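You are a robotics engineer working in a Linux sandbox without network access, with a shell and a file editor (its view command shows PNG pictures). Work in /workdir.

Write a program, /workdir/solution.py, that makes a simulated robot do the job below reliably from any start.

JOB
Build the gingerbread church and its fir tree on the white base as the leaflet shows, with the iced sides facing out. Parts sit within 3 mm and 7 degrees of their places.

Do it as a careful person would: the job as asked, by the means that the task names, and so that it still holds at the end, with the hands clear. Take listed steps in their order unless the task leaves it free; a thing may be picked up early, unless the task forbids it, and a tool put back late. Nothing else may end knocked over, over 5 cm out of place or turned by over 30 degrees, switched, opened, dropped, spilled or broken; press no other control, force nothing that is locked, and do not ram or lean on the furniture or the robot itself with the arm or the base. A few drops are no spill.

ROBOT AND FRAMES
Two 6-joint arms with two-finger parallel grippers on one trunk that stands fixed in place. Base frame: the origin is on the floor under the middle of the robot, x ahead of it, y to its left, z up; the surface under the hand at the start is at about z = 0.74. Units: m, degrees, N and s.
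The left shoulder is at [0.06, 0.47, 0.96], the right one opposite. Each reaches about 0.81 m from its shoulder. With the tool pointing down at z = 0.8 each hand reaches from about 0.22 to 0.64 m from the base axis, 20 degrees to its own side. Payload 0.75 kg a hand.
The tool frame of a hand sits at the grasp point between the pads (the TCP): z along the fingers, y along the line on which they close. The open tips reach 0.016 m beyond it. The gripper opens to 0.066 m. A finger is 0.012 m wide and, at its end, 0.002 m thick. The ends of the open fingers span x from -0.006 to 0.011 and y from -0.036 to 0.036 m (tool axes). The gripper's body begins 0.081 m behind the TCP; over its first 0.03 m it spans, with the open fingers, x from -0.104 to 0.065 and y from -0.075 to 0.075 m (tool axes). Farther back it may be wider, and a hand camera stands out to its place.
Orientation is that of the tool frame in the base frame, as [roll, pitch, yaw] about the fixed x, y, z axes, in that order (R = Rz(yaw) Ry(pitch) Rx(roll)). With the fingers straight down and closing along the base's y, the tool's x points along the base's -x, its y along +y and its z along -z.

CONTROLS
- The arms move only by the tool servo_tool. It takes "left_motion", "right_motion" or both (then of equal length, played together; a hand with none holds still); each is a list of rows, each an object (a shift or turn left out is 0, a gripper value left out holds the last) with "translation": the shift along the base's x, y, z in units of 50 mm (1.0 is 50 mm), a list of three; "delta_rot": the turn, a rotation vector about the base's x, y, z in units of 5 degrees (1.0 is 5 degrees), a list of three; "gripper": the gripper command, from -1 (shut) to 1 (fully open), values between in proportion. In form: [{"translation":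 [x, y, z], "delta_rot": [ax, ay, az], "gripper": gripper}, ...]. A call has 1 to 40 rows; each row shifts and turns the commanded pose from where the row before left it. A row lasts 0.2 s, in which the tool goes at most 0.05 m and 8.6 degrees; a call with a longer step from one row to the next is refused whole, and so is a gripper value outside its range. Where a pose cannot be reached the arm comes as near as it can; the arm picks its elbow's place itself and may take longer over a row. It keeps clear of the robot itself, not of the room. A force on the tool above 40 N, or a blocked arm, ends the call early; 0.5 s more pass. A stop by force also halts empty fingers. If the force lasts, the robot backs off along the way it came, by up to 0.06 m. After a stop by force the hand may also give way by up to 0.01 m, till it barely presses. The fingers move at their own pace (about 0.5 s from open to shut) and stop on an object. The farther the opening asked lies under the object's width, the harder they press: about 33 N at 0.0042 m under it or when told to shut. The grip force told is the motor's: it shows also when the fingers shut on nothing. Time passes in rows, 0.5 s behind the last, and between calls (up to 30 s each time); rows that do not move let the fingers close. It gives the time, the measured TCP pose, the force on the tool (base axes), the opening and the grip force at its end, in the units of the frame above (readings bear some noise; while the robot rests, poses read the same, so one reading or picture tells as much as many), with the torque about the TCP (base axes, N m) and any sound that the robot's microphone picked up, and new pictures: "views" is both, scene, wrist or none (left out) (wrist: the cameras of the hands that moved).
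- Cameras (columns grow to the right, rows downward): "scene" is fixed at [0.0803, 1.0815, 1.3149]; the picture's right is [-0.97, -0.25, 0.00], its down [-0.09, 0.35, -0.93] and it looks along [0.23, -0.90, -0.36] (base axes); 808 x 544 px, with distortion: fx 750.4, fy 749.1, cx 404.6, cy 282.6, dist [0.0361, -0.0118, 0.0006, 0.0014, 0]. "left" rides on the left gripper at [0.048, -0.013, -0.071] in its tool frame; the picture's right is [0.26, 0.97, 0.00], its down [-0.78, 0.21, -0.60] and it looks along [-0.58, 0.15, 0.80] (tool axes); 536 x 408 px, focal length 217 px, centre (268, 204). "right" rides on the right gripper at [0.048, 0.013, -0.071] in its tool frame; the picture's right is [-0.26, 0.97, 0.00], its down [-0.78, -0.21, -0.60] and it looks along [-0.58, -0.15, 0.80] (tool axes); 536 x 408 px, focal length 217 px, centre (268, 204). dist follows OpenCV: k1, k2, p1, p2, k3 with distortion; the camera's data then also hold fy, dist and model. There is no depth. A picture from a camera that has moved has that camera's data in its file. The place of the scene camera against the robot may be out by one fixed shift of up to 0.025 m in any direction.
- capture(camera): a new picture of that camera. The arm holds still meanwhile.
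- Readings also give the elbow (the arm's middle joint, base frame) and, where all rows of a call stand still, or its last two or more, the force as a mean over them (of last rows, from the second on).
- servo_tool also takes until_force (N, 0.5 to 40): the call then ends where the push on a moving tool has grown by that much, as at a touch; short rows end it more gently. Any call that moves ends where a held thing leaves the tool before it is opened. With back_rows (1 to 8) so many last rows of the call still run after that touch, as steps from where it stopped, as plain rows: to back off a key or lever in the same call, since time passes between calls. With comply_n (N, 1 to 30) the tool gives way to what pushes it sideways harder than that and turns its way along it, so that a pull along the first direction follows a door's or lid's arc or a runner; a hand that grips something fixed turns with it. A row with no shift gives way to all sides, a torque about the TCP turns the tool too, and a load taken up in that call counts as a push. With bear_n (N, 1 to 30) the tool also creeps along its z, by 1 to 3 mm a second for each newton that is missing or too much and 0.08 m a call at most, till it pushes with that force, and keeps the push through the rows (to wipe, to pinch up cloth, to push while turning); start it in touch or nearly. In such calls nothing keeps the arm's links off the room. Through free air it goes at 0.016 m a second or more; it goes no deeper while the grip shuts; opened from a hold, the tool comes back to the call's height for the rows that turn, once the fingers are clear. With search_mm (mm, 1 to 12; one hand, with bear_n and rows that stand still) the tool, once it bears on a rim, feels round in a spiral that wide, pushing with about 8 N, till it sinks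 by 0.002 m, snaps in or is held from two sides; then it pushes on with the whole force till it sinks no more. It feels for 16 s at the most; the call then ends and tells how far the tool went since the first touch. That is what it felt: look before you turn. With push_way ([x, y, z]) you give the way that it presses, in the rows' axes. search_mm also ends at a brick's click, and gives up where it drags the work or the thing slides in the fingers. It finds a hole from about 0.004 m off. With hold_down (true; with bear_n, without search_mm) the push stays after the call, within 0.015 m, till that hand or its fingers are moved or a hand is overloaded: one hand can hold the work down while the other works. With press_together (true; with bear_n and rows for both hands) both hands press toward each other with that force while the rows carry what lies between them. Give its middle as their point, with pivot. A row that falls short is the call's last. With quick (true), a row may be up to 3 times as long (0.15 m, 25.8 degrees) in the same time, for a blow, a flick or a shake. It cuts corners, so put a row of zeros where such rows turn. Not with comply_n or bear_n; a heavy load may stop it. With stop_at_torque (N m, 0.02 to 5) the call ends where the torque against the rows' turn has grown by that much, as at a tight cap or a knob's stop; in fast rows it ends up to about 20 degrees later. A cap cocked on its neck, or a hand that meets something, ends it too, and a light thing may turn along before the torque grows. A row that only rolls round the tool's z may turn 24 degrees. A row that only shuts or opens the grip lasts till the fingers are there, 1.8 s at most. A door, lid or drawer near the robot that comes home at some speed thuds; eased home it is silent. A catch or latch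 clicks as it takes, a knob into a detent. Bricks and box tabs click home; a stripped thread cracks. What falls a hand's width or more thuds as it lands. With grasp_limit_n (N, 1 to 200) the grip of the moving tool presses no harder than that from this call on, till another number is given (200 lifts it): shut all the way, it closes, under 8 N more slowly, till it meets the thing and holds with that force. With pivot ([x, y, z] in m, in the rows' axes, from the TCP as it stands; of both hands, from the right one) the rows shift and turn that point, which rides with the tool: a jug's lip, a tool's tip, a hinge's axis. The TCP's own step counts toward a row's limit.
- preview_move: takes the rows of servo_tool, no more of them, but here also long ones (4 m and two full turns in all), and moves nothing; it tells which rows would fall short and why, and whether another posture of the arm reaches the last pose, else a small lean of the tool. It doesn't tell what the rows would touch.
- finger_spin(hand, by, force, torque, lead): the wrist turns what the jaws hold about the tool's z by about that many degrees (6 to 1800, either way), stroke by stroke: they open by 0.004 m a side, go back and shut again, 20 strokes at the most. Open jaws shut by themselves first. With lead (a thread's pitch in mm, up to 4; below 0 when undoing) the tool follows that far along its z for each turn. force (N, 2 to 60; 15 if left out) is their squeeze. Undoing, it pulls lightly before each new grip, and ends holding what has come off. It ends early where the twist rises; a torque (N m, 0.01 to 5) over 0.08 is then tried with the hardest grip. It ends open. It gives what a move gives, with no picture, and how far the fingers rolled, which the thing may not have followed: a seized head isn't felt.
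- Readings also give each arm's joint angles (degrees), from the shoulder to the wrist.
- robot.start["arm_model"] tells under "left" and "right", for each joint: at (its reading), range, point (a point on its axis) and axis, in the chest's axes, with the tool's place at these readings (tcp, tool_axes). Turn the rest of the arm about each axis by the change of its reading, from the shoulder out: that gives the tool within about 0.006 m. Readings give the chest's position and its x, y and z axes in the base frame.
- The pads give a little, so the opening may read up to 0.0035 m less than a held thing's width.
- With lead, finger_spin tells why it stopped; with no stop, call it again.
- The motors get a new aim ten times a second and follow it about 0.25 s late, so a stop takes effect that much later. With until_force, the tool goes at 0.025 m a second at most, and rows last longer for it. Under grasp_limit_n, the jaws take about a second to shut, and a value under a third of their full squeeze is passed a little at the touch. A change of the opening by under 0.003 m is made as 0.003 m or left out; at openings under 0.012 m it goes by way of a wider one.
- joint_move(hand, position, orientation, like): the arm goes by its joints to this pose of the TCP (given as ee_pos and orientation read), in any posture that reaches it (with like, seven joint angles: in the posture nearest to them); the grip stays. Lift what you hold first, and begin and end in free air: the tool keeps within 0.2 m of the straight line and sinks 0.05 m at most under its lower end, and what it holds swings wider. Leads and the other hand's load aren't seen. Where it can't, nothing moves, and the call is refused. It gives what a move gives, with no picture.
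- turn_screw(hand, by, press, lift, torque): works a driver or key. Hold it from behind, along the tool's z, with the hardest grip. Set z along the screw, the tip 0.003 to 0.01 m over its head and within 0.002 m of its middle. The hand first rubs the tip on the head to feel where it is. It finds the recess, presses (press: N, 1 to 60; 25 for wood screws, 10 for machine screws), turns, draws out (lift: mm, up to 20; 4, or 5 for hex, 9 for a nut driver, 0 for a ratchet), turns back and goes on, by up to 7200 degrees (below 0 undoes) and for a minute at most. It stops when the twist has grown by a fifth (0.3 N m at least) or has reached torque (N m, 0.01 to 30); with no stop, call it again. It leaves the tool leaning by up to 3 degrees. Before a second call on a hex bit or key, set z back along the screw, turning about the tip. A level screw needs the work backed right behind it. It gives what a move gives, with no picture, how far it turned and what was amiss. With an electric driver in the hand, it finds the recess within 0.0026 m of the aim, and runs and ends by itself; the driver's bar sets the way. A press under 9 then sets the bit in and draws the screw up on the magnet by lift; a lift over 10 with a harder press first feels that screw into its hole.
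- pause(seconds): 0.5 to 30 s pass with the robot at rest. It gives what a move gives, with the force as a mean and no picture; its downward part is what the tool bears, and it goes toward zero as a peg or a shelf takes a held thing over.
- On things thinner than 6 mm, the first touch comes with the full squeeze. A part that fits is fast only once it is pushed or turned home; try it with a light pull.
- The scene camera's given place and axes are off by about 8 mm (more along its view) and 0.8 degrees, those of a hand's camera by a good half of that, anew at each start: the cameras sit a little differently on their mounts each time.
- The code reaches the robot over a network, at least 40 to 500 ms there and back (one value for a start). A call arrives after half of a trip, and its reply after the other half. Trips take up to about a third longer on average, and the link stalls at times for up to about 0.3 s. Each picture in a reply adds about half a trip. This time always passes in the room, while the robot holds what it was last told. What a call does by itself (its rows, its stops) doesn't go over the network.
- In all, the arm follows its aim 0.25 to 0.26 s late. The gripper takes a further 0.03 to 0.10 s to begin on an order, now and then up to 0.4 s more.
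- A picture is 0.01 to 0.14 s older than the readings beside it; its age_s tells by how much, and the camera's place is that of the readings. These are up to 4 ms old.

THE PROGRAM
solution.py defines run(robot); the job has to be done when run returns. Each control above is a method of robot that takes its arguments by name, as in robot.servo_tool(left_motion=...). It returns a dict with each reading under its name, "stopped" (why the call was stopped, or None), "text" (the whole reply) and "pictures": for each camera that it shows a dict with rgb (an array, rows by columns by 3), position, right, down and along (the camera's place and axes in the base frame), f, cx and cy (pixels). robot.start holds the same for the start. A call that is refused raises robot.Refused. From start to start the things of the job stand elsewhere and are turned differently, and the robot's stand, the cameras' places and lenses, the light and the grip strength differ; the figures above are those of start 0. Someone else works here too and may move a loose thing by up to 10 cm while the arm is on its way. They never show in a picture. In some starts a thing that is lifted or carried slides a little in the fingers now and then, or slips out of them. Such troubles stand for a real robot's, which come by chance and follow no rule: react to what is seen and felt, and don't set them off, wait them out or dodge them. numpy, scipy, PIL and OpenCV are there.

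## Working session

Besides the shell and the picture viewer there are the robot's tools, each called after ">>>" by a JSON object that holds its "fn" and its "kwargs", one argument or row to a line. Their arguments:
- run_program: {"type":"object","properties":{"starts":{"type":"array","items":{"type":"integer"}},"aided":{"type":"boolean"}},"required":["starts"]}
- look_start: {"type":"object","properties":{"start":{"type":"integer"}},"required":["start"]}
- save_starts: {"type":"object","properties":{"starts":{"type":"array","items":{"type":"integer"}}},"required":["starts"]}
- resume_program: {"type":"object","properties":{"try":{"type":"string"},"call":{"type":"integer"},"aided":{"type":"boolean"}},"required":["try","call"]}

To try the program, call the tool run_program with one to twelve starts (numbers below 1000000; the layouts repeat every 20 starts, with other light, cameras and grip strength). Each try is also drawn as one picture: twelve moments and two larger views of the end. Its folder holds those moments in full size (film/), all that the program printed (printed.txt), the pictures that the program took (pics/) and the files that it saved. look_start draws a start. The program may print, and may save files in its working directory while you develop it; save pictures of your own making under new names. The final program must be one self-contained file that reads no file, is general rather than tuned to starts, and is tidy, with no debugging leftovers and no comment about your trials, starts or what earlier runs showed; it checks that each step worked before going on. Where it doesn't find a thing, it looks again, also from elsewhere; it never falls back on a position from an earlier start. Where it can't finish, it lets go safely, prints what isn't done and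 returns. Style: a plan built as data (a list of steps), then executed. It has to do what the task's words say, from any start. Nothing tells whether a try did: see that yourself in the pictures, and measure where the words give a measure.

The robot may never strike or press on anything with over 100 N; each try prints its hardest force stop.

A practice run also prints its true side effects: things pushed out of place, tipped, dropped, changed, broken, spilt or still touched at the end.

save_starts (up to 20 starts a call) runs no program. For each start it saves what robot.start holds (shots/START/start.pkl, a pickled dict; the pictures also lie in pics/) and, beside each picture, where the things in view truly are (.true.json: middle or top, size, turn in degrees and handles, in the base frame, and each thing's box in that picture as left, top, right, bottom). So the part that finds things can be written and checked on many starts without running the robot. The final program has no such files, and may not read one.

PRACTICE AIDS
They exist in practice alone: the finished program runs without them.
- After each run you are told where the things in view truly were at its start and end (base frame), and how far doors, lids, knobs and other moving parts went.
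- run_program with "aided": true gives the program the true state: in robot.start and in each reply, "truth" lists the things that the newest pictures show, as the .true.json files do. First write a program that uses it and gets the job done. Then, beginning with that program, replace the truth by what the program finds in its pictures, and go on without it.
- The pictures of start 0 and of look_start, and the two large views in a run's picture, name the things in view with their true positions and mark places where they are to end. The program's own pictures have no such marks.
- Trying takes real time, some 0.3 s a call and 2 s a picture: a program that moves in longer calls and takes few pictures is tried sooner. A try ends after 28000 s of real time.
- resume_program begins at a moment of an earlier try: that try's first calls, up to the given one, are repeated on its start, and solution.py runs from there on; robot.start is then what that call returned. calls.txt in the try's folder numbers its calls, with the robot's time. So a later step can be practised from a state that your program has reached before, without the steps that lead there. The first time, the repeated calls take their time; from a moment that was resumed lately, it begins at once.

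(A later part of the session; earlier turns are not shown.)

```bash
cd /workdir && cat src/a_geom.py src/c_render.py
```

```text
from collections import namedtuple
from contextlib import suppress
from copy import copy
from functools import partial
from itertools import islice, product

import cv2
import numpy as np
from scipy.spatial import Delaunay, KDTree
from scipy.spatial.distance import cdist
from scipy.spatial.transform import Rotation

cv2.setNumThreads(1)

# ---------------------------------------------------------------- geometry
# Lengths are in millimetres and angles in radians; a pose is a 4 x 4 matrix.

DEG = np.pi / 180
HOOK = [lambda *a: None] * 3  # DEV
note = lambda *a: HOOK[0](*a)  # DEV
UP = np.array([0.0, 0.0, 1.0])


def about(axis, angle):
    """Rotation matrices about a coordinate axis, for one angle or many."""
    i, j = (axis + 1) % 3, (axis + 2) % 3
    out = np.zeros(np.shape(angle) + (3, 3))
    out[..., axis, axis] = 1
    out[..., i, i] = out[..., j, j] = np.cos(angle)
    out[..., j, i], out[..., i, j] = np.sin(angle), -np.sin(angle)
    return out


rx, ry, rz = (partial(about, axis) for axis in range(3))


def rot(vector):
    return cv2.Rodrigues(np.asarray(vector, float))[0]


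def rotvec(matrix):
    return Rotation.from_matrix(matrix).as_rotvec()


def pose(position=(0, 0, 0), rotation=np.eye(3)):
    out = np.zeros(np.broadcast_shapes(np.shape(position)[:-1], np.shape(rotation)[:-2]) + (4, 4))
    out[..., :3, :3], out[..., :3, 3], out[..., 3, 3] = rotation, position, 1
    return out


def at(x, y, z=0.0, yaw=0.0):
    """An upright pose; the yaw is in degrees."""
    return pose((x, y, z), rz(yaw * DEG))


def inv(frame):
    return pose(-frame[:3, :3].T @ frame[:3, 3], frame[:3, :3].T)


def apply(frame, points):
    turned = np.asarray(points, float) @ np.swapaxes(frame[..., :3, :3], -1, -2)
    return turned + (frame[:3, 3] if frame.ndim == 2 else frame[..., None, :3, 3])


def shifted(frame, by):
    return pose(frame[..., :3, 3] + by, frame[..., :3, :3])


def twist(step):
    """The pose made of a shift and a rotation vector."""
    return pose(step[:3], rot(step[3:]))


def untwist(frame):
    return np.r_[frame[:3, 3], rotvec(frame[:3, :3])]


def gap(a, b):
    """Shift and turn that lead from pose b to pose a, in the outer axes."""
    return np.r_[a[:3, 3] - b[:3, 3], rotvec(a[:3, :3] @ b[:3, :3].T)]


def yaw_of(frame):
    return np.arctan2(frame[1, 0], frame[0, 0])


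def norm(vector):
    return float(np.linalg.norm(vector))


def orthonormal(columns):
    u, _, v = np.linalg.svd(np.array(columns, float).T)
    return u @ v


def spread(shift, turn):
    """Six standard deviations, from millimetres and degrees."""
    return np.r_[np.broadcast_to(shift, 3), np.broadcast_to(turn, 3) * DEG].astype(float)
from a_geom import *  # DEV

# ---------------------------------------------------------------- drawing the model


class Face:
    """A flat patch of one colour; loops that run the other way round are holes. Rounded ones are not shaded."""

    def __init__(self, loops, colour, rounded=False):
        self.loops = [np.array(loop, float) for loop in loops]
        first = self.loops[0]
        normal = np.cross(first, np.roll(first, -1, 0)).sum(0)
        self.normal, self.colour, self.rounded = normal / norm(normal), colour, rounded


class Mesh:
    """Faces packed into arrays."""

    def __init__(self, faces):
        self.faces = faces
        self.tails = np.vstack([loop for f in faces for loop in f.loops])
        self.heads = np.vstack([np.roll(loop, -1, 0) for f in faces for loop in f.loops])
        self.cuts = np.cumsum([0] + [sum(map(len, f.loops)) for f in faces])
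        self.normals = np.array([f.normal for f in faces])
        self.colours = np.array([f.colour for f in faces], float)
        self.rounded = np.array([f.rounded for f in faces])


class Lens:
    def __init__(self, f, cx, cy, width, height):
        self.f, self.centre, self.width, self.height = f, np.array([cx, cy]), width, height

    def scaled(self, k):
        cx, cy = (self.centre + 0.5) * k - 0.5
        return Lens(self.f * k, cx, cy, int(self.width * k), int(self.height * k))

    def project(self, points):
        return points[..., :2] / np.maximum(points[..., 2:], 1e-3) * self.f + self.centre

    def rays(self, pixels):
        flat = (np.asarray(pixels, float) - self.centre) / self.f
        return np.concatenate([flat, np.ones_like(flat[..., :1])], -1)


NEAR = 4.0


def clip_near(loop):
    out = []
    for a, b in zip(loop, np.roll(loop, -1, 0)):
        if a[2] >= NEAR:
            out.append(a)
        if (a[2] >= NEAR) != (b[2] >= NEAR):
            out.append(a + (b - a) * (NEAR - a[2]) / (b[2] - a[2]))
    return np.array(out).reshape(-1, 3)


def covered(tails, heads, left, top, width, height):
    """The pixel centres of a window that lie inside the given outline."""
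    rows = np.arange(top, top + height)
    edge, row = np.nonzero((tails[:, 1:] <= rows) != (heads[:, 1:] <= rows))
    a, run = tails[edge], heads[edge] - tails[edge]
    x = a[:, 0] + (rows[row] - a[:, 1]) * run[:, 0] / run[:, 1]
    winding = np.zeros((height, width + 1), np.int8)
    column = np.clip(np.ceil(x) - left, 0, width).astype(int)
    np.add.at(winding, (row, column), np.sign(run[:, 1]).astype(np.int8))
    return np.cumsum(winding, 1, dtype=np.int8)[:, :width] != 0


def render(lens, camera, bodies):
    """Draws (mesh, pose) pairs: face numbers, 1 / depth, each face's colour and its body."""
    face_at = np.zeros((lens.height, lens.width), np.int16)
    nearness = np.zeros(face_at.shape, np.float32)
    colours, owners = [np.zeros(3)], [-1]
    limit = np.array([lens.width, lens.height])
    us = ((np.arange(lens.width) - lens.centre[0]) / lens.f).astype(np.float32)
    vs = ((np.arange(lens.height) - lens.centre[1]) / lens.f).astype(np.float32)[:, None]
    for number, (mesh, place) in enumerate(bodies):
        local = inv(camera) @ place
        tails, normals = apply(local, mesh.tails), mesh.normals @ local[:3, :3].T
        starts = mesh.cuts[:-1]
        offsets = (normals * tails[starts]).sum(1)
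        closest = np.minimum.reduceat(tails[:, 2], starts)
        farthest = np.maximum.reduceat(tails[:, 2], starts)
        flat_tails, flat_heads = lens.project(tails), lens.project(apply(local, mesh.heads))
        shade = np.where(mesh.rounded, 0.8, 0.55 + 0.45 * np.clip(mesh.normals @ place[2, :3], -0.4, 1))
        for i in np.nonzero((offsets < -1e-3) & (farthest > NEAR))[0]:
            if closest[i] < NEAR:
                loops = [lens.project(clip_near(apply(local, loop))) for loop in mesh.faces[i].loops]
                a, b = np.vstack(loops), np.vstack([np.roll(loop, -1, 0) for loop in loops])
            else:
                a, b = flat_tails[starts[i]:mesh.cuts[i + 1]], flat_heads[starts[i]:mesh.cuts[i + 1]]
            left, top = np.clip(np.ceil(a.min(0)), 0, limit).astype(int)
            right, bottom = np.clip(np.ceil(a.max(0)), 0, limit).astype(int)
            if right <= left or bottom <= top:
                continue
            plane = (normals[i] / offsets[i]).astype(np.float32)
            near = (plane[0] * us[left:right] + plane[2]) + plane[1] * vs[top:bottom]
            window = nearness[top:bottom, left:right]
            shown = covered(a, b, left, top, right - left, bottom - top) & (near > window)
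            np.copyto(window, near, where=shown)
            np.copyto(face_at[top:bottom, left:right], len(colours), where=shown)
            colours.append(mesh.colours[i] * shade[i])
            owners.append(number)
    return face_at, nearness, np.array(colours, np.float32), np.array(owners)


class Drawing:
    """The model as a camera would show it, with each pixel's nearest body and depth."""

    def __init__(self, lens, camera, bodies, fineness=2):
        face_at, nearness, colours, owners = render(lens.scaled(fineness), camera, bodies)
        packed = np.c_[np.clip(colours, 0, 255), 255 * (owners <= 0)].astype(np.uint8)
        packed[owners <= 0, :3] = self.ground = bodies[0][0].colours[0].astype(np.float32)
        large = packed.view(np.uint32)[:, 0][face_at].view(np.uint8).reshape(*face_at.shape, 4)
        small = cv2.resize(large, (lens.width, lens.height), interpolation=cv2.INTER_AREA).astype(np.float32)
        self.rgb, self.bare = small[..., :3], small[..., 3:] / 255
        middle = (slice(fineness // 2, None, fineness),) * 2
        self.nearness = nearness[middle]
        self.owner = owners[face_at[middle]]

    def over(self, backdrop):
        """The drawing with this backdrop in place of the first body, the ground."""
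        return self.rgb + self.bare * (backdrop - self.ground)
```

```bash
cd /workdir && cat src/d_match.py src/e_shapes.py
```

```text
from c_render import *  # DEV

# ---------------------------------------------------------------- fitting the model to a picture

CONTRASTS = np.array([[0.3, 0.55, 0.15], [1.3, -1.1, -0.2], [-0.3, -0.5, 0.8]], np.float32)
STEP = 0.5  # pixels between the samples of a profile across an edge
HALF = 6  # samples on either side of the edge
ALIKE = 0.42  # hues that differ by less count as the same
GLARE = 0.6  # pixels by which a bright patch spreads over a black one


def hue(rgb):
    """Colour without brightness."""
    log = np.log(np.maximum(rgb, 0) + 12.0)
    return np.stack([log[..., 0] - log[..., 1], log[..., 2] - log[..., 1]], -1)


def edge_points(rgb, usable, most):
    """Pixels on the edges of a drawing, with the direction across each."""
    contrast = rgb @ CONTRASTS.T
    gx, gy = (cv2.Scharr(contrast, -1, *d, scale=1 / 32) for d in ((1, 0), (0, 1)))
    xx, yy, xy = (np.einsum("ijk,ijk->ij", a, b) for a, b in ((gx, gx), (gy, gy), (gx, gy)))
    power = xx + yy
    v, u = np.nonzero((power > 50) & usable)
    xx, yy, xy = (cv2.GaussianBlur(m, (5, 5), 1.0)[v, u] for m in (xx, yy, xy))
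    angle = 0.5 * np.arctan2(2 * xy, xx - yy)
    across = np.c_[np.cos(angle), np.sin(angle)]
    du, dv = np.rint(across).astype(int).T
    keep = (power[v, u] >= power[v + dv, u + du]) & (power[v, u] > power[v - dv, u - du])
    keep = np.nonzero(keep & (np.hypot(xx - yy, 2 * xy) > 0.6 * (xx + yy)))[0]
    keep = np.random.default_rng(0).permutation(keep)[:most]
    return np.c_[u, v][keep], across[keep]


def profiles(image, pixels, across, half):
    at = pixels[:, None] + (np.arange(-half, half + 1) * STEP)[:, None] * across[:, None]
    return cv2.remap(image, at.astype(np.float32), None, cv2.INTER_CUBIC, borderMode=cv2.BORDER_REPLICATE)


def slide(drawn, seen, reach):
    """Where along each seen profile the drawn one fits best (pixels), and how well (up to 1)."""
    window = np.exp(-0.5 * ((np.arange(2 * HALF) - HALF + 0.5) / 3.6) ** 2).astype(np.float32)
    want, have = (np.diff(p @ CONTRASTS.T, axis=1) for p in (drawn, seen))
    weighted = want * window[:, None]
    own = (weighted * want).sum((1, 2))[:, None]
    count = 2 * reach + 1
    power = (have * have).sum(2)
    cross = np.stack([np.einsum("ijk,ijk->i", weighted, have[:, k:k + 2 * HALF]) for k in range(count)], 1)
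    other = np.stack([power[:, k:k + 2 * HALF] @ window for k in range(count)], 1)
    likeness = cross / np.sqrt(own * (other + 0.04 * own) + 1e-6)
    want_hue, have_hue = hue(drawn), hue(seen)
    dough = np.minimum(want_hue[:, 2, :1], want_hue[:, -3, :1]) > 0.35  # on both sides: either may be the lighter
    likeness = np.where(dough, np.maximum(likeness, -0.9 * likeness), likeness)
    wrong = sum(np.linalg.norm(have_hue[:, k:k + count] - want_hue[:, k, None], axis=2) for k in (2, 2 * HALF - 2))
    score = likeness - 0.6 * np.maximum(wrong - 0.3, 0)
    best = np.argmax(score - 0.12 * np.linspace(-1, 1, count) ** 2, 1)
    rows, inner = np.arange(len(best)), np.clip(best, 1, count - 2)
    before, here, after = (likeness[rows, inner + k] for k in (-1, 0, 1))
    fine = np.clip(0.5 * (after - before) / np.maximum(2 * here - before - after, 1e-3), -1, 1)
    return (inner + fine - reach) * STEP, np.where(best == inner, score[rows, best], 0)


def backdrop(rgb, free, ground):
    """What lies behind the things, continued from the free pixels around them."""
    blend = np.dstack([rgb * free[..., None], free]).astype(np.float32)
    blend = cv2.blur(blend, (13, 13)) + 0.02 * cv2.blur(blend, (41, 41)) + np.float32(1e-4 * np.r_[ground, 1])
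    return blend[..., :3] / blend[..., 3:]


def balanced(rgb, drawn, where):
    """The picture with the brightness and the colour cast of the drawing."""
    seen, drawn = rgb[where][::5], drawn[where][::5]
    ratio = ((seen + 2) / (drawn + 2))[np.linalg.norm(hue(seen) - hue(drawn), axis=1) < ALIKE]
    ratio = np.vstack([ratio[(ratio[:, 1] > 0.4) & (ratio[:, 1] < 2.2)], np.ones((9, 3), np.float32)])
    return rgb / (np.median(ratio / ratio[:, 1:2], 0) * np.median(ratio[:, 1]))


def shrunk(mask, by):
    return cv2.erode(mask.astype(np.uint8), np.ones((2 * by + 1,) * 2, np.uint8), borderValue=0) > 0


class Matches:
    """Edge points of the model (in their body's frame) and the line in the picture where each lies.

    The first body is the ground: it is replaced by what the picture shows.
    """

    def __init__(self, rgb, hidden, lens, camera, bodies, reach, scale=1.0, fineness=3, most=6000):
        small = lens.scaled(scale)
        size = (small.width, small.height)
        rgb = cv2.resize(rgb.astype(np.float32), size, interpolation=cv2.INTER_AREA)
        hidden = cv2.resize(hidden.astype(np.float32), size, interpolation=cv2.INTER_AREA) > 0
        if scale < 1:
            rgb = cv2.GaussianBlur(rgb, (5, 5), 0.55)
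        drawing = Drawing(small, camera, bodies, fineness)
        free = shrunk(drawing.owner <= 0, int(reach) + 1)
        rgb = balanced(rgb, drawing.rgb, ~hidden & (drawing.owner > 0))
        drawn = cv2.GaussianBlur(drawing.over(backdrop(rgb, free & ~hidden, drawing.ground)), (5, 5), 0.65)
        pixels, across = edge_points(drawn, shrunk(~hidden, 2) & ~shrunk(drawing.owner <= 0, 1), most)
        if len(pixels) == 0:
            pixels, across = np.full((1, 2), 3), np.array([[1.0, 0.0]])
        steps = int(reach / STEP)
        wanted = profiles(drawn, pixels, across, HALF)
        offset, self.score = slide(wanted, profiles(rgb, pixels, across, HALF + steps), steps)
        before, after = wanted[:, HALF - 3].sum(1), wanted[:, HALF + 3].sum(1)
        offset += GLARE * scale * (after - before) / (after + before + 1)
        beside = np.rint(pixels[:, None] + np.array([0, -1, 1, -1.8, 1.8])[:, None] * across[:, None]).astype(int)
        near = drawing.nearness[beside[..., 1], beside[..., 0]]
        u, v = beside[np.arange(len(beside)), np.argmax(near * [1, 0.997, 0.997, 0.985, 0.985], 1)].T
        self.body = np.maximum(drawing.owner[v, u], 0)
        world = apply(camera, small.rays(pixels) / np.maximum(drawing.nearness[v, u], 1e-4)[:, None])
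        back = np.array([inv(place) for _, place in bodies])[self.body]
        self.points = np.einsum("nij,nj->ni", back[:, :3, :3], world) + back[:, :3, 3]
        self.seen = (pixels + offset[:, None] * across + 0.5) / scale - 0.5
        self.across = across
        self.miss = offset / scale  # DEV
        shown = (drawing.owner > 0) & ~hidden
        alike = np.linalg.norm(hue(drawn[shown]) - hue(rgb[shown]), axis=1) < ALIKE
        self.area, self.alike = (np.bincount(drawing.owner[shown], w, len(bodies)) / scale ** 2 for w in (None, alike))
from d_match import *  # DEV

# ---------------------------------------------------------------- the shapes of the kit
# A standing part's frame is at the middle of its lower edge: x along it, z up, the icing towards -y.

BROWN, WHITE, TEAL, WOOD = (150, 85, 45), (215, 213, 205), (90, 125, 120), (180, 155, 112)
RED, GREEN, YELLOW, BLUE = (175, 30, 35), (40, 115, 50), (190, 150, 20), (40, 85, 160)
CHOCOLATE, SHADOW, FIR = (58, 42, 38), (130, 128, 122), (58, 102, 58)
THICK, SLOT, TAB = 7.7, 8.7, 12.0  # a plate's thickness, a slot's width, a tab's height
BASE_TOP = 18.0
FLOOR = BASE_TOP - TAB


def rectangle(width, height, x=0.0, y=0.0):
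    return np.array([[-1, -1], [1, -1], [1, 1], [-1, 1]]) * [width / 2, height / 2] + [x, y]


def circle(radius, x=0.0, y=0.0):
    angles = np.arange(16) * np.pi / 8
    return np.c_[np.cos(angles), np.sin(angles)] * radius + [x, y]


def mirrored(*half):
    half = np.array(half, float)
    return np.vstack([half, (half[half[:, 0] > 0] * [-1, 1])[::-1]])


def arch(half, sill, spring, tip, x=0.0):
    return mirrored((half, sill), (half, spring), (0.74 * half, 0.44 * spring + 0.56 * tip), (0, tip)) + [x, 0]


def tabbed(tab, *rest):
    return mirrored((tab / 2, 0), (tab / 2, TAB), (rest[0][0], TAB), *rest)


def inset(loop, by):
    runs = np.roll(loop, -1, 0) - loop
    inward = runs[:, ::-1] * [-1, 1] / np.linalg.norm(runs, axis=1)[:, None]
    before = np.roll(inward, 1, 0)
    return loop + by * (inward + before) / np.maximum(1 + (inward * before).sum(1), 0.4)[:, None]


def lifted(loop, z):
    return np.c_[loop, np.full(len(loop), z)]


def band(lower, upper, colour, rounded=False):
    corners = zip(lower, np.roll(lower, -1, 0), np.roll(upper, -1, 0), upper)
    return [Face([quad], colour, rounded) for quad in corners]


def slab(outline, bottom, top, colour, side=None, pockets=(), floor=0.0, inside=None):
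    faces = [Face([lifted(outline, top)] + [lifted(p[::-1], top) for p in pockets], colour),
             Face([lifted(outline[::-1], bottom)], colour)]
    faces += band(lifted(outline, bottom), lifted(outline, top), side or colour)
    for pocket in pockets:
        faces += band(lifted(pocket[::-1], floor), lifted(pocket[::-1], top), inside)
        faces.append(Face([lifted(pocket, floor)], inside))
    return faces


def lathed(profile, colour):
    rings = [lifted(circle(radius), z) for radius, z in profile]
    ends = [Face([rings[-1]], colour, True), Face([rings[0][::-1]], colour, True)]
    return [face for lower, upper in zip(rings, rings[1:]) for face in band(lower, upper, colour, True)] + ends


def piping(loop, z, height):
    """A line of white icing along a loop."""
    outer, inner = inset(loop, -0.65), inset(loop, 0.65)[::-1]
    sides = [band(lifted(edge, z), lifted(edge, z + height), WHITE) for edge in (outer, inner)]
    return [Face([lifted(outer, z + height), lifted(inner, z + height)], WHITE, True), *sides[0], *sides[1]]


def moved(faces, frame):
    return [Face([apply(frame, loop) for loop in f.loops], f.colour, f.rounded) for f in faces]


def plate(outline, border=None, windows=(), green_above=None, both_sides=False):
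    half = THICK / 2
    lines = ([] if border is None else [border]) + [loop for loop, _ in windows]
    patches = windows if green_above is None else [(inset(outline[outline[:, 1] >= green_above], 0.8), FIR)]
    icing = [face for loop in lines for face in piping(loop, half, 0.25 if both_sides else 0.7)]
    icing += [Face([lifted(loop, half + 0.3)], colour) for loop, colour in patches]
    if both_sides:
        icing += moved(icing, pose(rotation=ry(np.pi)))
    return moved(slab(outline, -half, half, BROWN) + icing, pose(rotation=rx(np.pi / 2)))


def wall(width, height, tab, *windows):
    border = mirrored((width / 2 - 2.9, 15.5), (width / 2 - 2.9, height - 2.5))
    return plate(tabbed(tab, (width / 2, height)), border, windows)


def lattice(z):
    """The roof's border and its crossing lines of icing."""
    faces = piping(rectangle(138, 58), z, 1.1)
    for middle, slope in product(np.arange(-84, 85, 28), (-1, 1)):
        low, high = np.clip([middle - 29, middle + 29], -69, 69)
        bead = slab(rectangle((high - low) * np.sqrt(2), 1.3), 0, 1.1, WHITE)
        faces += moved(bead[0:5:2], at((low + high) / 2, slope * ((low + high) / 2 - middle), z, 45 * slope))
    return faces


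def upright(*bands):
    """Boxes (middle, half size) around a plate, from (half width, bottom, top)."""
    return [((0, 0, (low + high) / 2), (half, 4.5, (high - low) / 2)) for half, low, high in bands]


class Shape:
    """How a thing looks, the boxes that enclose it, the stand that it comes on, and if it has a front."""

    def __init__(self, name, faces, boxes, stand=None, raised=0.0, sided=False):
        self.name, self.mesh, self.boxes = name, Mesh(faces), np.array(boxes, float)
        self.stand, self.raised, self.sided = stand, raised, sided
        self.size = np.maximum(np.ptp(self.mesh.tails, axis=0), 1)
        self.middle = self.mesh.tails.min(0) + self.size / 2


def holder(tab, height=TAB):
    faces = slab(rectangle(tab + 13.8, 28), 0, height, WOOD, (125, 115, 80),
                 [rectangle(tab + 1.2, SLOT)], 0.1, (80, 62, 40))
    return Shape("holder", faces, [((0, 0, height / 2), (tab / 2 + 7, 14, height / 2))])


NAVE, TOWER, TREE = 58.0, -50.0, (-112.0, -45.0)  # where they stand on the base
BASE_SLOTS = [rectangle(SLOT, 31.1, *TREE)] + [slot for k in (-1, 1) for slot in (
    rectangle(SLOT, 57.1, NAVE + 61 * k), rectangle(81.1, SLOT, NAVE, 41 * k),
    rectangle(SLOT, 25.1, TOWER + 23 * k), rectangle(37.1, SLOT, TOWER, 26 * k))]

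MAT = Shape("mat", [Face([lifted(rectangle(1400, 2000), 0)], TEAL)], [((0, 0, -50), (700, 1000, 50))])
BASE = Shape(
    "base",
    slab(rectangle(300, 170), 0, BASE_TOP, WHITE, (150, 160, 155), BASE_SLOTS, FLOOR, SHADOW)
    + [Face([lifted(circle(6.1, TOWER, -43 - 15 * k), BASE_TOP + 0.5)], colour)
       for k, colour in enumerate((RED, GREEN, RED))],
    [((0, 0, 9), (150, 85, 9))], sided=True)
GABLE = Shape(
    "gable wall",
    plate(tabbed(56, (44.9, 50.8), (59.2, 58), (65.8, 67.4), (60.2, 70), (54.8, 64.8), (0, 104)),
          mirrored((42.1, 15.5), (42.1, 70.9), (0, 100.4)),
          [(circle(12, 0, 76.6), RED)] + [(arch(8, 24.5, 41, 54.5, x), GREEN) for x in (-18, 18)]),
    upright((28, 0, 12), (45, 12, 78), (66, 52, 70), (30, 78, 90), (13, 90, 102)), holder(56), sided=True)
LONG_WALL = Shape(
    "long wall",
    wall(112, 70, 80, *[(arch(9, 25.4, 43.1, 58.4, x), colour) for x, colour in ((-33, RED), (0, YELLOW), (33, BLUE))]),
    upright((40, 0, 12), (56, 12, 70)), holder(80), sided=True)
NARROW_WALL = Shape(
    "narrow tower wall",
    wall(42, 127, 24, (arch(8.1, 90.5, 104.4, 117.6), YELLOW), (arch(4.9, 37.5, 57, 65.4), BLUE)),
    upright((12, 0, 12), (21, 12, 127)), holder(24), sided=True)
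WIDE_WALL = Shape(
    "wide tower wall",
    wall(54, 127, 36, (arch(8.1, 90.5, 104.4, 117.6), YELLOW), (circle(6.5, 0, 75.7), RED),
         (arch(13, 17.5, 38.5, 60.5), CHOCOLATE)),
    upright((18, 0, 12), (27, 12, 127)), holder(36), sided=True)
ROOF = Shape(
    "roof",
    slab(rectangle(146, 66), 0, 8, BROWN) + lattice(8)
    + lathed([(10.4, 8), (9.8, 18), (8, 23), (3.8, 25)], RED),
    [((0, 0, 4), (73, 33, 4)), ((0, 0, 16), (8, 8, 9))])
STICK = Shape(
    "peppermint stick",
    moved(lathed([(5, -65), (5, 65)], WHITE), pose(rotation=ry(np.pi / 2))),
    [((0, 0, 0), (65, 4.5, 4.5))],
    Shape("cradle", [face for x in (-45, 45) for face in slab(rectangle(10, 30, x), 0, 12.7, WOOD, (125, 115, 80))],
          [((x, 0, 6.5), (5, 15, 6.5)) for x in (-45, 45)]), raised=13.0)
LID = Shape(
    "tower lid",
    slab(rectangle(57.5, 63.5), 7, 15, BROWN, None, [rectangle(SLOT, 21.1)], 7, (105, 60, 38))
    + piping(rectangle(55.4, 61.4), 15, 0.5) + slab(rectangle(36, 42), 0, 7, BROWN),
    [((0, 0, 11), (29, 32, 4)), ((0, 0, 3.5), (18, 21, 3.5))])
TREE_FOOT = Shape(
    "fir tree foot",
    plate(mirrored((15, 0), (15, 12), (29, 12), (15.5, 33.5), (23.6, 33.5), (12.4, 55), (4.7, 55), (4.7, 34.5)),
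          green_above=TAB, both_sides=True),
    upright((15, 0, 12), (29, 12, 22), (23, 22, 42), (17, 42, 55)), holder(30))
TREE_TOP = Shape(
    "fir tree top",
    plate(mirrored((4.7, 23.5), (4.7, 0), (29, 0), (15.5, 21.5), (23.6, 21.5), (12.2, 43.5), (17.6, 43.5), (0, 74)),
          green_above=0, both_sides=True),
    upright((29, 0, 10), (23, 10, 30), (17, 30, 54), (9, 54, 74)), holder(58))
SPIRE_FOOT = Shape(
    "spire foot",
    plate(mirrored((10, 0), (10, 7.5), (25, 7.5), (12.3, 57.5), (4.6, 57.5), (4.6, 32.6)),
          mirrored((22.4, 10), (10.9, 56), (6.3, 56), (6.3, 31.2)), both_sides=True),
    upright((10, 0, 7.5), (25, 7.5, 30), (19, 30, 57.5)), holder(20, 7.5))
SPIRE_TOP = Shape(
    "spire top",
    plate(mirrored((4.5, 26.6), (4.5, 0), (25, 0), (3.9, 81.2), (3.9, 92.3), (11.8, 92.3), (11.8, 100),
                   (3.9, 100), (3.9, 109)),
          mirrored((6.4, 27.6), (6.4, 2), (22.5, 2), (2, 82), (2, 94.3), (9.9, 94.3), (9.9, 98.4),
                   (2, 98.4), (2, 107.1)), both_sides=True),
    upright((25, 0, 25), (19, 25, 55), (12, 55, 109)), holder(50))
```

```bash
cd /workdir && cat src/f_kin.py src/g_world.py src/h_arm.py
```

```text
from e_shapes import *  # DEV

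# ---------------------------------------------------------------- the robot's own geometry

SIDE = {"left": 1, "right": -1}
UPPER_ARM, FOREARM, HAND = np.array([60.0, 0, 300]), 300.0, 199.7
CRANK = np.arctan2(UPPER_ARM[0], UPPER_ARM[2])
LOWEST, HIGHEST = np.array([-150, -95, 30, -150, 16, -168]) * DEG, np.array([150, 66, 160, 150, 120, 168]) * DEG
DOWN = np.diag([-1.0, 1.0, -1.0])
WIDEST = 66.0
FINGER = np.array([(0.1, 16), (8.3, 16), (19.4, -32), (24.7, -42.3), (27.3, -46.8), (27.3, -49.5), (25.7, -53),
                   (18, -70), (-10, -70), (-25, -54)])  # its outline in the tool's x and z


def shoulder(hand):
    return np.array([60.0, 470.0 * SIDE[hand], 960.0])


def camera_mount(hand):
    s = SIDE[hand]
    axes = [[0.2555 * s, 0.9668, 0], [-0.776, 0.205 * s, -0.5966], [-0.5768, 0.1525 * s, 0.8025]]
    return pose((48, -12.8 * s, -71.2), orthonormal(axes))


def chain(hand, q):
    """For joint angles (one set or many): the tool's pose, and a point and direction of each axis."""
    q = np.moveaxis(np.asarray(q, float), -1, 0)
    waist = rz(q[0])
    upper = waist @ ry(q[1])
    fore = upper @ ry(q[2] - np.pi / 2)
    rolled = fore @ rx(q[3])
    last = rolled @ ry(q[4]) @ rx(q[5])
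    elbow = shoulder(hand) + upper @ UPPER_ARM
    root, wrist = np.broadcast_to(shoulder(hand), elbow.shape), elbow + FOREARM * fore[..., 0]
    axes = [waist[..., 2], waist[..., 1], waist[..., 1], fore[..., 0], rolled[..., 1], last[..., 0]]
    tool = pose(wrist + HAND * last[..., 0], last @ ry(np.pi / 2))
    return tool, np.stack([root, root, elbow, wrist, wrist, wrist], -2), np.stack(axes, -2)


def joints(hand, tool):
    """The joint angles for tool poses; out of reach, the elbow comes out straight."""
    wrist = tool[..., :3, 3] - HAND * tool[..., :3, 2] - shoulder(hand)
    out, upper = np.hypot(wrist[..., 0], wrist[..., 1]), norm(UPPER_ARM)
    bend = np.arccos(np.clip(((wrist ** 2).sum(-1) - upper ** 2 - FOREARM ** 2) / (2 * upper * FOREARM), -1, 1))
    waist = np.arctan2(wrist[..., 1], wrist[..., 0])
    lean = np.arctan2(out, wrist[..., 2]) - np.arctan2(FOREARM * np.sin(bend), upper + FOREARM * np.cos(bend))
    rest = ry(np.pi / 2 - lean - bend) @ rz(-waist) @ tool[..., :3, :3] @ ry(-np.pi / 2)
    return np.stack([waist, lean - CRANK, bend + CRANK, np.arctan2(rest[..., 1, 0], -rest[..., 2, 0]),
                     np.arccos(np.clip(rest[..., 0, 0], -1, 1)), np.arctan2(rest[..., 0, 1], rest[..., 0, 2])], -1)


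def leeway(q):
    """Degrees that the tightest joint has left; negative where the pose is not to be used."""
    return np.minimum(q - LOWEST, HIGHEST - q).min(-1) / DEG


def gravity_torques(hand, q):
    """Roughly what each joint bears of the arm's weight, in N m."""
    tool, points, axes = chain(hand, q)
    root, elbow, wrist = (points[..., k, :] for k in (1, 2, 3))
    links = ((root + elbow) / 2, 2), ((elbow + wrist) / 2, 3), (wrist + 85 * tool[..., :3, 2], 6)
    return sum((axes * np.cross(centre[..., None, :] - points, -0.008 * UP)).sum(-1) * (np.arange(6) < carried)
               for centre, carried in links)


def finger_sides(opening):
    """The outlines of the inner and the outer side of both fingers, in the tool's frame."""
    back = 16 - FINGER[:, 1]
    sides = [np.c_[FINGER[:, 0], opening / 2 + y, FINGER[:, 1]] for y in (0.1 * back, 2 + 0.39 * np.minimum(back, 72))]
    return np.array([[side * [1, sign, 1] for side in sides] for sign in (1, -1)])


def hand_balls(opening):
    """Balls (x, y, z, radius) that stand for the fingers, the gripper's body and its cameras."""
    balls = [(48, 0, -82, 28), (-55, 0, -115, 30), (-88, 0, -115, 32), (0, 0, -135, 36), (0, 0, -175, 36)]
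    balls += [(x, y, -88, 20) for x in (-12, 20) for y in (-57, -28, 0, 28, 57)]
    for back in (0, 5, 11, 18, 26, 36, 48, 62):
        xs = np.linspace(-0.36 * back, 8.3 + 0.23 * back + 5 * (back > 50), 2 + back // 14)
        for x, y, sign in product(xs, (0.1 * back, 2 + 0.39 * back), (-1, 1)):
            balls.append((x, sign * (opening / 2 + y), 16 - back, 0.03 * back))
    return np.array(balls, float)


def hand_mask(lens, camera, opening):
    """Which pixels a hand covers, for a camera given in its tool's frame."""
    mask = np.zeros((lens.height, lens.width), np.uint8)
    for inner, outer in apply(inv(camera), finger_sides(opening)):
        for polygon in [inner, outer, *np.stack([inner, np.roll(inner, 1, 0), np.roll(outer, 1, 0), outer], 1)]:
            polygon = lens.project(clip_near(polygon))
            if len(polygon):
                cv2.fillPoly(mask, [np.rint(np.clip(polygon, -2e4, 2e4)).astype(np.int32)], 1)
    if norm(camera[:3, 3] - camera_mount("left")[:3, 3]) > 45:
        for *middle, radius in hand_balls(opening):
            near = apply(inv(camera), middle)
            if near[2] > radius > 10:
                cv2.circle(mask, lens.project(near).astype(int).tolist(), int(lens.f * radius / near[2]), 1, -1)
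    return mask


def seat_of_camera(hand, lens, rgb, opening):
    """The camera's pose on the hand, from where the dark fingers show in its picture."""
    light = np.log(np.clip(rgb.max(2), 25, 130).astype(np.float32))
    shares = np.linspace(0, 1, 12)[:, None]
    tails, runs = [], []
    for inner, outer in finger_sides(opening):
        for a, b, length in ((outer[1], outer[2], 0.7), (inner[0], inner[-1], 0.9), (inner[0], inner[1], 1.0)):
            tails.append(a + (b - a) * length * shares)
            runs.append(np.tile((b - a) / norm(b - a), (len(shares), 1)))
    tails, runs, camera = np.vstack(tails), np.vstack(runs), camera_mount(hand)
    here, ahead = (lens.project(apply(inv(camera), points)) for points in (tails, tails + runs))
    outward = (ahead - here)[:, ::-1] * [-1, 1] / np.linalg.norm(ahead - here, axis=1)[:, None]
    outward *= np.repeat([-1, 1, -1, 1, -1, 1], len(shares))[:, None]
    for step, count, blur in ((1.5, 8, 3.0), (0.5, 4, 1.5), (0.15, 4, 0.8)):
        shifts = np.array(list(product(range(-count, count + 1), repeat=3))) * step
        pixels = lens.project(apply(inv(camera), tails - shifts[:, None]))
        soft = cv2.GaussianBlur(light, (0, 0), blur)
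        outside, inside = (cv2.remap(soft, (pixels + k * blur * outward).astype(np.float32), None, cv2.INTER_LINEAR,
                                     borderMode=cv2.BORDER_REPLICATE) for k in (1, -1))
        camera = shifted(camera, shifts[np.argmax((outside - inside).sum(1))])
    return camera
from f_kin import *  # DEV

# ---------------------------------------------------------------- what is believed about the room
# One Kalman filter holds the errors of both arms, of their cameras and of every thing's pose.


def adjoint(frame):
    """Carries a small shift and turn, given in a frame, over to the base frame."""
    out = np.zeros((6, 6))
    out[:3, :3] = out[3:, 3:] = frame[:3, :3]
    out[:3, 3:] = np.cross(frame[:3, 3], frame[:3, :3].T).T
    return out


class Frame:
    """A pose that is estimated against a parent: another frame, an arm, or nothing."""

    def __init__(self, world, parent, local, doubt):
        self.world, self.parent, self.local = world, parent, local
        self.block = world.enrol(self, doubt)

    @property
    def pose(self):
        return self.local if self.parent is None else self.parent.pose @ self.local

    def motion(self):
        """How the frame moves with each of the filter's unknowns."""
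        out = np.zeros((6, self.world.size)) if self.parent is None else self.parent.motion()
        out[:, self.block] += adjoint(self.pose)
        return out

    def correct(self, step):
        self.local = self.local @ twist(step[self.block])

    def attach(self, parent):
        """Ties the frame, where it is now, to a new parent."""
        world, place = self.world, self.pose
        change = np.eye(world.size)
        change[self.block] = adjoint(inv(place)) @ (self.motion() - parent.motion())
        world.covariance = change @ world.covariance @ change.T
        world.loosen(self.block, spread(0.05, 0.05))
        self.parent, self.local = parent, inv(parent.pose) @ place

    def put(self, parent, place, doubt):
        """Forgets where the frame was and starts anew at the given place."""
        self.parent, self.local = parent, inv(parent.pose) @ place
        self.world.covariance[self.block, :] = self.world.covariance[:, self.block] = 0
        self.world.loosen(self.block, doubt)

    def unsettle(self, doubt, pivot=np.eye(4)):
        """Allows for a motion of this size about a pivot, which is given in the frame itself."""
        carry = adjoint(pivot) * doubt
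        self.world.covariance[np.ix_(self.block, self.block)] += carry @ carry.T


class Thing(Frame):
    def __init__(self, world, shape, parent, local, doubt):
        super().__init__(world, parent, local, doubt)
        self.shape, self.name, self.mesh = shape, shape.name, shape.mesh
        self.edges, self.match = 0, 0.0  # in the last picture: edge points due, and the share found
        self.area, self.alike = 0, 0.0  # pixels due, and the share that had its colours
        self.placed = False


class ArmModel:
    """Where a tool truly is for given joint readings: each joint is offset and sags."""

    def __init__(self, world, hand):
        self.world, self.hand = world, hand
        self.q, self.opening, self.local = np.zeros(6), WIDEST, np.zeros(12)
        self.block = world.enrol(self, np.array([1, 1, 1, 2.5, 2.5, 4, 0.01, 0.1, 0.2, 0.6, 0.6, 0.01]) * DEG)
        self.camera = Frame(world, self, camera_mount(hand), spread(4, 0.4))

    def errors(self, q):
        return self.local[:6] + self.local[6:] * gravity_torques(self.hand, q)

    def tool_at(self, q):
        return chain(self.hand, q + self.errors(q))[0]

    def joints_for(self, tool):
        q = joints(self.hand, tool)
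        return q - self.errors(q - self.local[:6])

    @property
    def pose(self):
        return self.tool_at(self.q)

    def motion(self):
        _, points, axes = chain(self.hand, self.q + self.errors(self.q))
        columns = np.c_[np.cross(points, axes), axes].T
        out = np.zeros((6, self.world.size))
        out[:, self.block] = np.c_[columns, columns * gravity_torques(self.hand, self.q)]
        return out

    def correct(self, step):
        self.local = self.local + step[self.block]

    def moved_to(self, q):
        far = min(1.0, np.abs(q - self.q).max() / (40 * DEG))
        self.world.loosen(self.block[:6], np.array([0.06, 0.07, 0.09, 0.25, 0.25, 0.25]) * DEG * np.sqrt(far + 0.02))
        self.q = q


class View:
    """A picture, its lens and the pixels in it that tell nothing."""

    def __init__(self, picture):
        self.rgb = np.asarray(picture["rgb"])
        height, width = self.rgb.shape[:2]
        self.lens = Lens(picture["f"], picture["cx"] - 0.5, picture["cy"] - 0.5, width, height)
        self.told = pose(np.array(picture["position"]) * 1000,
                         orthonormal([picture[axis] for axis in ("right", "down", "along")]))
        self.hidden = np.zeros((height, width), bool)

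    def cropped(self, pixels, margin):
        """The part of the view around these pixels (row, column), in whole blocks of eight."""
        top, left = np.maximum(pixels.min(0) - margin, 0) // 8 * 8
        bottom, right = np.minimum(pixels.max(0) + margin, self.hidden.shape) // 8 * 8
        part = copy(self)
        part.rgb, part.hidden = self.rgb[top:bottom, left:right], self.hidden[top:bottom, left:right]
        part.lens = Lens(self.lens.f, *(self.lens.centre - (left, top)), right - left, bottom - top)
        return part

    def hide_hands(self, camera, arms):
        hands = np.max([hand_mask(self.lens, inv(arm.pose) @ camera, arm.opening) for arm in arms], 0)
        away = cv2.distanceTransform(1 - hands, cv2.DIST_L2, 3)
        soft = cv2.GaussianBlur(self.rgb, (3, 3), 0)
        black = ((soft.max(2) < 95) & (np.ptp(soft, axis=2) < 16) & (away < 25)).astype(np.uint8)
        black = cv2.dilate(cv2.erode(black, np.ones((11, 11), np.uint8)), np.ones((15, 15), np.uint8))
        self.hidden = (away < 3) | (black > 0)


# Passes of a fit: the picture's scale, the pixels searched, and the misses (full pixels) still heeded.
CLOSE = ((0.5, 4, 5, 1.5), (1.0, 3, 2.5, 0.8), (1.0, 2, 1.0, 0.6))
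WIDE = ((0.25, 4, 12, 4), (0.5, 5, 8, 2), *CLOSE)
WIDER = ((0.125, 4, 25, 8), (0.125, 4, 16, 6), *WIDE)
SHAPE_DOUBT = np.r_[spread(0.12, 0.2), 0.3, 0.3, 0.3]  # how far a picture may mislead about a pose and three sizes


class World:
    def __init__(self):
        self.members, self.covariance = [], np.zeros((0, 0))
        self.things, self.missing = [], []  # those whose places are known, and those still to be found
        self.spots = []  # where to look to see the whole mat

    @property
    def size(self):
        return len(self.covariance)

    def enrol(self, member, doubt):
        block = np.arange(self.size, self.size + len(doubt))
        self.members.append(member)
        self.covariance = np.pad(self.covariance, (0, len(doubt)))
        self.loosen(block, doubt)
        return block

    def loosen(self, block, doubt):
        self.covariance[block, block] += np.square(doubt)

    def state(self):
        return self.covariance.copy(), [dict(vars(thing)) for thing in self.things], [m.local for m in self.members]

    def restore(self, state):
        self.covariance = state[0].copy()
        for thing, attributes in zip(self.things, state[1]):
            vars(thing).update(attributes)
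        for member, local in zip(self.members, state[2]):
            member.local = local

    def add(self, shape, parent, local, doubt):
        self.things.append(Thing(self, shape, parent, local, doubt))
        return self.things[-1]

    def jostle(self):
        """Allows for the work to have been nudged."""
        for thing in self.things:
            if thing.placed:
                thing.unsettle(spread((0.2, 0.2, 0), (0, 0, 0.08)) if thing.shape is BASE else spread(0.1, 0.3))

    def shift(self, step):
        for member in self.members:
            member.correct(step)

    def pin(self, frame, other, spot, wanted, doubt):
        """Takes it as measured that a frame has the wanted pose against another, judged at a spot of that other."""
        back = inv(other.pose @ spot)
        miss = untwist(back @ other.pose @ wanted @ inv(back @ frame.pose))
        link = adjoint(back) @ (frame.motion() - other.motion())
        gain = self.covariance @ link.T @ np.linalg.inv(link @ self.covariance @ link.T + np.diag(doubt ** 2))
        self.shift(gain @ miss)
        self.covariance = self.covariance - gain @ link @ self.covariance

    def evidence(self, view, camera, things, found, tolerance, trust):
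        """Sums up what the matched edges say, as information about the filter's unknowns."""
        eye, eye_motion = camera.pose, camera.motion()
        information, pull = np.zeros((self.size, self.size)), np.zeros(self.size)
        for number, thing in enumerate(things):
            own = found.body == number
            thing.edges, thing.match = int(own.sum()), 0.0
            thing.area, thing.alike = found.area[number], found.alike[number] / (found.area[number] + 1)
            if thing.edges < 6:
                continue
            points, across = apply(thing.pose, found.points[own]), found.across[own]
            near = apply(inv(eye), points)
            miss = ((found.seen[own] - view.lens.project(near)) * across).sum(1)
            weight = np.clip((found.score[own] - 0.55) / 0.3, 0, 1) / (1 + (miss / tolerance) ** 2) ** 2
            thing.match = float(np.mean(weight > 0.2))
            if thing.match < trust:
                continue
            slope = np.c_[across, -(across * near[:, :2]).sum(1) / near[:, 2]] * view.lens.f / near[:, 2:]
            slope, middle = slope @ eye[:3, :3].T, points.mean(0)
            stretch = (slope @ thing.pose[:3, :3]) * (found.points[own] - thing.shape.middle) / thing.shape.size
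            rows = np.c_[slope, np.cross(points - middle, slope), stretch]
            square = rows.T @ (rows * weight[:, None]) / tolerance ** 2
            cap = np.linalg.inv(np.eye(9) + square * SHAPE_DOUBT ** 2)
            link = adjoint(pose(-middle)) @ (thing.motion() - eye_motion)
            information += link.T @ (cap[:6] @ square[:, :6] @ link)
            pull += link.T @ (cap[:6] @ (rows.T @ (weight * miss))) / tolerance ** 2
        return information, pull

    def fit(self, view, camera, passes=CLOSE, things=None):
        """Adjusts all poses until the drawn edges lie on those in the picture."""
        things = self.things if things is None else things
        prior, total = np.linalg.inv(self.covariance), np.zeros(self.size)
        for scale, reach, first, last in passes:
            found = Matches(view.rgb, view.hidden, view.lens, camera.pose,
                            [(thing.mesh, thing.pose) for thing in things], reach, scale)
            for tolerance in np.geomspace(first, last, 4):
                information, pull = self.evidence(view, camera, things, found, tolerance, 0.25 * (reach <= 2))
                step = np.linalg.solve(prior + information, pull - prior @ total)
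                self.shift(step)
                total += step
        covariance = np.linalg.inv(prior + information)
        self.covariance = (covariance + covariance.T) / 2

    def agreement(self, without=None):
        """The share of the model's edges that the last fit found."""
        things = [thing for thing in self.things if thing is not without]
        return (sum(thing.match * thing.edges for thing in things) + 20) / (sum(thing.edges for thing in things) + 30)

    def explain(self, view, arm, loose=None, doubt=None, pivot=np.eye(4)):
        """Fits a hand's picture, searching as widely as it takes; an unexplained picture changes nothing.

        The loose thing counts as moved, by about the doubt, if that explains the picture clearly better.
        """
        before, fits = self.state(), []
        for passes, play in ((CLOSE, 0.0), (WIDE, 0.3), (WIDER, 1.0)):
            self.restore(before)
            self.loosen(arm.block[:6], play * DEG)
            start = self.state()
            self.fit(view, arm.camera, passes)
            fits.append((self.agreement(loose) - 0.04 * len(fits), start, self.state()))
            if max(fit[0] for fit in fits) > 0.7 - 0.15 * len(fits):
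                break
        agreement, start, fitted = max(fits, key=lambda fit: fit[0])
        self.restore(fitted if agreement > 0.22 else (before[0], fitted[1], before[2]))
        self.said = [round(fit[0], 2) for fit in fits]  # DEV
        if loose and loose.match < 0.8:
            steady, match, local = self.state(), loose.match, loose.local
            self.restore(start)
            loose.unsettle(doubt, pivot)
            self.fit(view, arm.camera, WIDE if match > 0.3 else WIDER)
            self.said += [round(match, 2), round(loose.match, 2), untwist(inv(local @ pivot) @ loose.local @ pivot)]  # DEV
            if loose.match < max(match + 0.09, 0.3) or self.agreement(loose) < max(agreement - 0.15, 0.22):
                self.restore(steady)
from g_world import *  # DEV

# ---------------------------------------------------------------- driving an arm

STICTION = np.array([0.14, 0.82, 0.3, 0.03, 0.05, 0.0]) * DEG  # how far each joint's aim has to lead it
SAG = np.array([0, -0.175, -0.07, -0.6, -0.5, 0]) * DEG  # and how much farther for each N m that it bears
PAD = np.array([4.0, 0.0, 10.0])  # the middle of the fingers' hold, in the tool's frame


class Trouble(Exception):
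    """A step did not come out as it should."""


class Lost(Trouble):
    """A thing is not where it was believed to be."""

    def __init__(self, thing, how):
        super().__init__(f"the {thing.name} {how}")
        self.thing = thing


def between(path, shift=30.0, turn=6.0):
    """Joint angles along a path, in steps of at most so many millimetres and degrees."""
    out = []
    for a, b in zip(path, path[1:]):
        tools = chain("left", np.linspace(a, b, 7))[0]
        far = np.linalg.norm(np.diff(tools[:, :3], axis=0), axis=1).sum(0)
        count = int(max(far[3] / shift, norm(far[:3]) / np.sqrt(2) / (turn * DEG))) + 1
        out += list(np.linspace(a, b, count + 1)[1:])
    return np.array(out).reshape(-1, 6)


class Arm(ArmModel):
    def __init__(self, robot, world, hand):
        super().__init__(world, hand)
        self.robot, self.other, self.view = robot, None, None
        self.held, self.grip, self.failed = None, None, []  # failed: the grips of attempts that went wrong
        self.read(robot.start)
        self.halt()

    def halt(self):
        """Takes the arm to be at rest where it is."""
        self.wanted, self.lead = self.q, np.zeros(6)
        self.aim, self.unsure = self.q + SAG * gravity_torques(self.hand, self.q), 20.0  # the command, and its doubt

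    def read(self, reply):
        self.reply = reply
        if self.hand in reply["pictures"]:
            self.view = View(reply["pictures"][self.hand])
            told = self.view.told @ inv(camera_mount(self.hand))
        else:
            turn = Rotation.from_euler("xyz", reply[self.hand + "_orientation"], degrees=True)
            told = pose(np.array(reply[self.hand + "_ee_pos"]) * 1000, turn.as_matrix())
        self.moved_to(joints(self.hand, told))
        self.opening = reply[self.hand + "_grip_width"] * 1000
        self.squeeze = reply[self.hand + "_grip_force"]
        self.force = np.array(reply[self.hand + "_wrist_force"])

    def rows(self, path, pace):
        """Rows along a path of joint angles, eased at its ends, with each aim ahead of its joint by the stiction."""
        stops = [self.wanted, *between([self.wanted, *path], 44 * pace, 7.8 * min(1.0, 1.5 * pace))]
        if len(stops) > 2 and pace > 0.15:
            ending = np.outer([0.55, 0.85, 1], stops[-1] - stops[-2]) + stops[-2]
            stops = [stops[0], 0.6 * stops[0] + 0.4 * stops[1], *stops[1:-1], *ending]
        rows = []
        for q in stops[1:]:
            self.lead = np.clip(self.lead + 20 * (q - self.wanted), -STICTION, STICTION)
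            last, self.wanted, self.aim = self.aim, q, q + self.lead + SAG * gravity_torques(self.hand, q)
            step = gap(*chain(self.hand, [self.aim, last])[0])
            count = int(max(norm(step[:3]) / 49.5, norm(step[3:]) / (8.5 * DEG))) + 1
            rows += [{"translation": (step[:3] / 50 / count).tolist(),
                      "delta_rot": (step[3:] / DEG / 5 / count).tolist()} for _ in range(count)]
        return rows

    def move(self, path=(), opening=None, look=None, pace=1.0, rest=0, touching=False):
        """Follows a path of joint angles, then looks at a thing (or, with True, at whatever is there)."""
        self.unsure += 0.1 + np.abs(np.diff([self.wanted, *path], axis=0)).sum(0).max() / (6 * DEG)
        rows = self.rows(path, pace) + [{} for _ in range(rest if len(path) else max(rest, 1))]
        if opening is not None:
            rows[0]["gripper"] = float(np.clip(2 * opening / WIDEST - 1, -1, 1))
        while rows:
            some, rows = rows[:40], rows[40:]
            views = "wrist" if look and not rows else "none"
            self.read(self.robot.servo_tool(**{self.hand + "_motion": some}, views=views))
            short = not rows and norm(gap(*chain(self.hand, [self.wanted, self.q])[0])[:3]) > 18
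            stopped = short or self.reply["stopped"] or "commanded pose" in self.reply["text"]
            if stopped:
                note("STOP", short, self.reply["stopped"], self.reply["text"][:300])  # DEV
                self.halt()
            if self.held and self.squeeze < 1.5:
                raise Lost(self.held, "slipped out of the fingers")
            if stopped:
                raise Trouble(f"the {self.hand} arm was stopped")
        HOOK[1](self, len(path), pace, touching)  # DEV
        if len(path) and not touching:
            gain = self.unsure / (self.unsure + 1 + 6 * pace)
            self.aim, self.unsure = self.aim - gain * (self.wanted - self.q), (1 - gain) * self.unsure
        if not touching:
            self.wanted = self.q
        if look:
            self.study(self.held if look is True else look)

    def look(self, thing=True):
        self.move(look=thing, touching=True)

    def study(self, thing=None):
        """Fits the model to the newest picture of this hand's camera, allowing for the thing to have shifted."""
        self.other.read(self.reply)
        self.view.hide_hands(self.camera.pose, (self, self.other))
        if thing and isinstance(thing.parent, Arm):
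            self.world.explain(self.view, self, thing, spread((3, 0.5, 3), (2, 8, 2)), inv(thing.local) @ pose(PAD))
            thing.unsettle(spread((0.15, 0.05, 0.15), (0.3, 0.3, 0.2)), inv(thing.local) @ pose(PAD))
        elif thing and thing.parent.shape is MAT:
            self.world.explain(self.view, self, thing, spread((15, 15, 0), (0, 0, 10)))
        else:
            self.world.explain(self.view, self, thing, spread(4, 6))

    def straight(self, *tools):
        """Joint angles that lead the tool straight through these poses."""
        path, last = [], self.tool_at(self.wanted)
        for tool in tools:
            step = gap(tool, last)
            count = int(max(norm(step[:3]) / 20, norm(step[3:]) / (6 * DEG))) + 1
            path += [pose(last[:3, 3] + step[:3] * k / count, rot(step[3:] * k / count) @ last[:3, :3])
                     for k in range(1, count + 1)]
            last = tool
        path = self.joints_for(np.array(path))
        if leeway(path).min() < -9 or np.abs(np.diff([self.wanted, *path], axis=0)).max() > 60 * DEG:
            raise Trouble(f"the {self.hand} hand cannot reach there")
        return path

    def settle(self, tool, within=0.7, tries=3):
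        """Nudges the tool until its readings put it at the pose."""
        for _ in range(tries):
            off = gap(tool, self.pose)
            if norm(off[:3]) < within and norm(off[3:]) < within * DEG:
                return
            self.move(self.straight(tool), pace=0.1)
```

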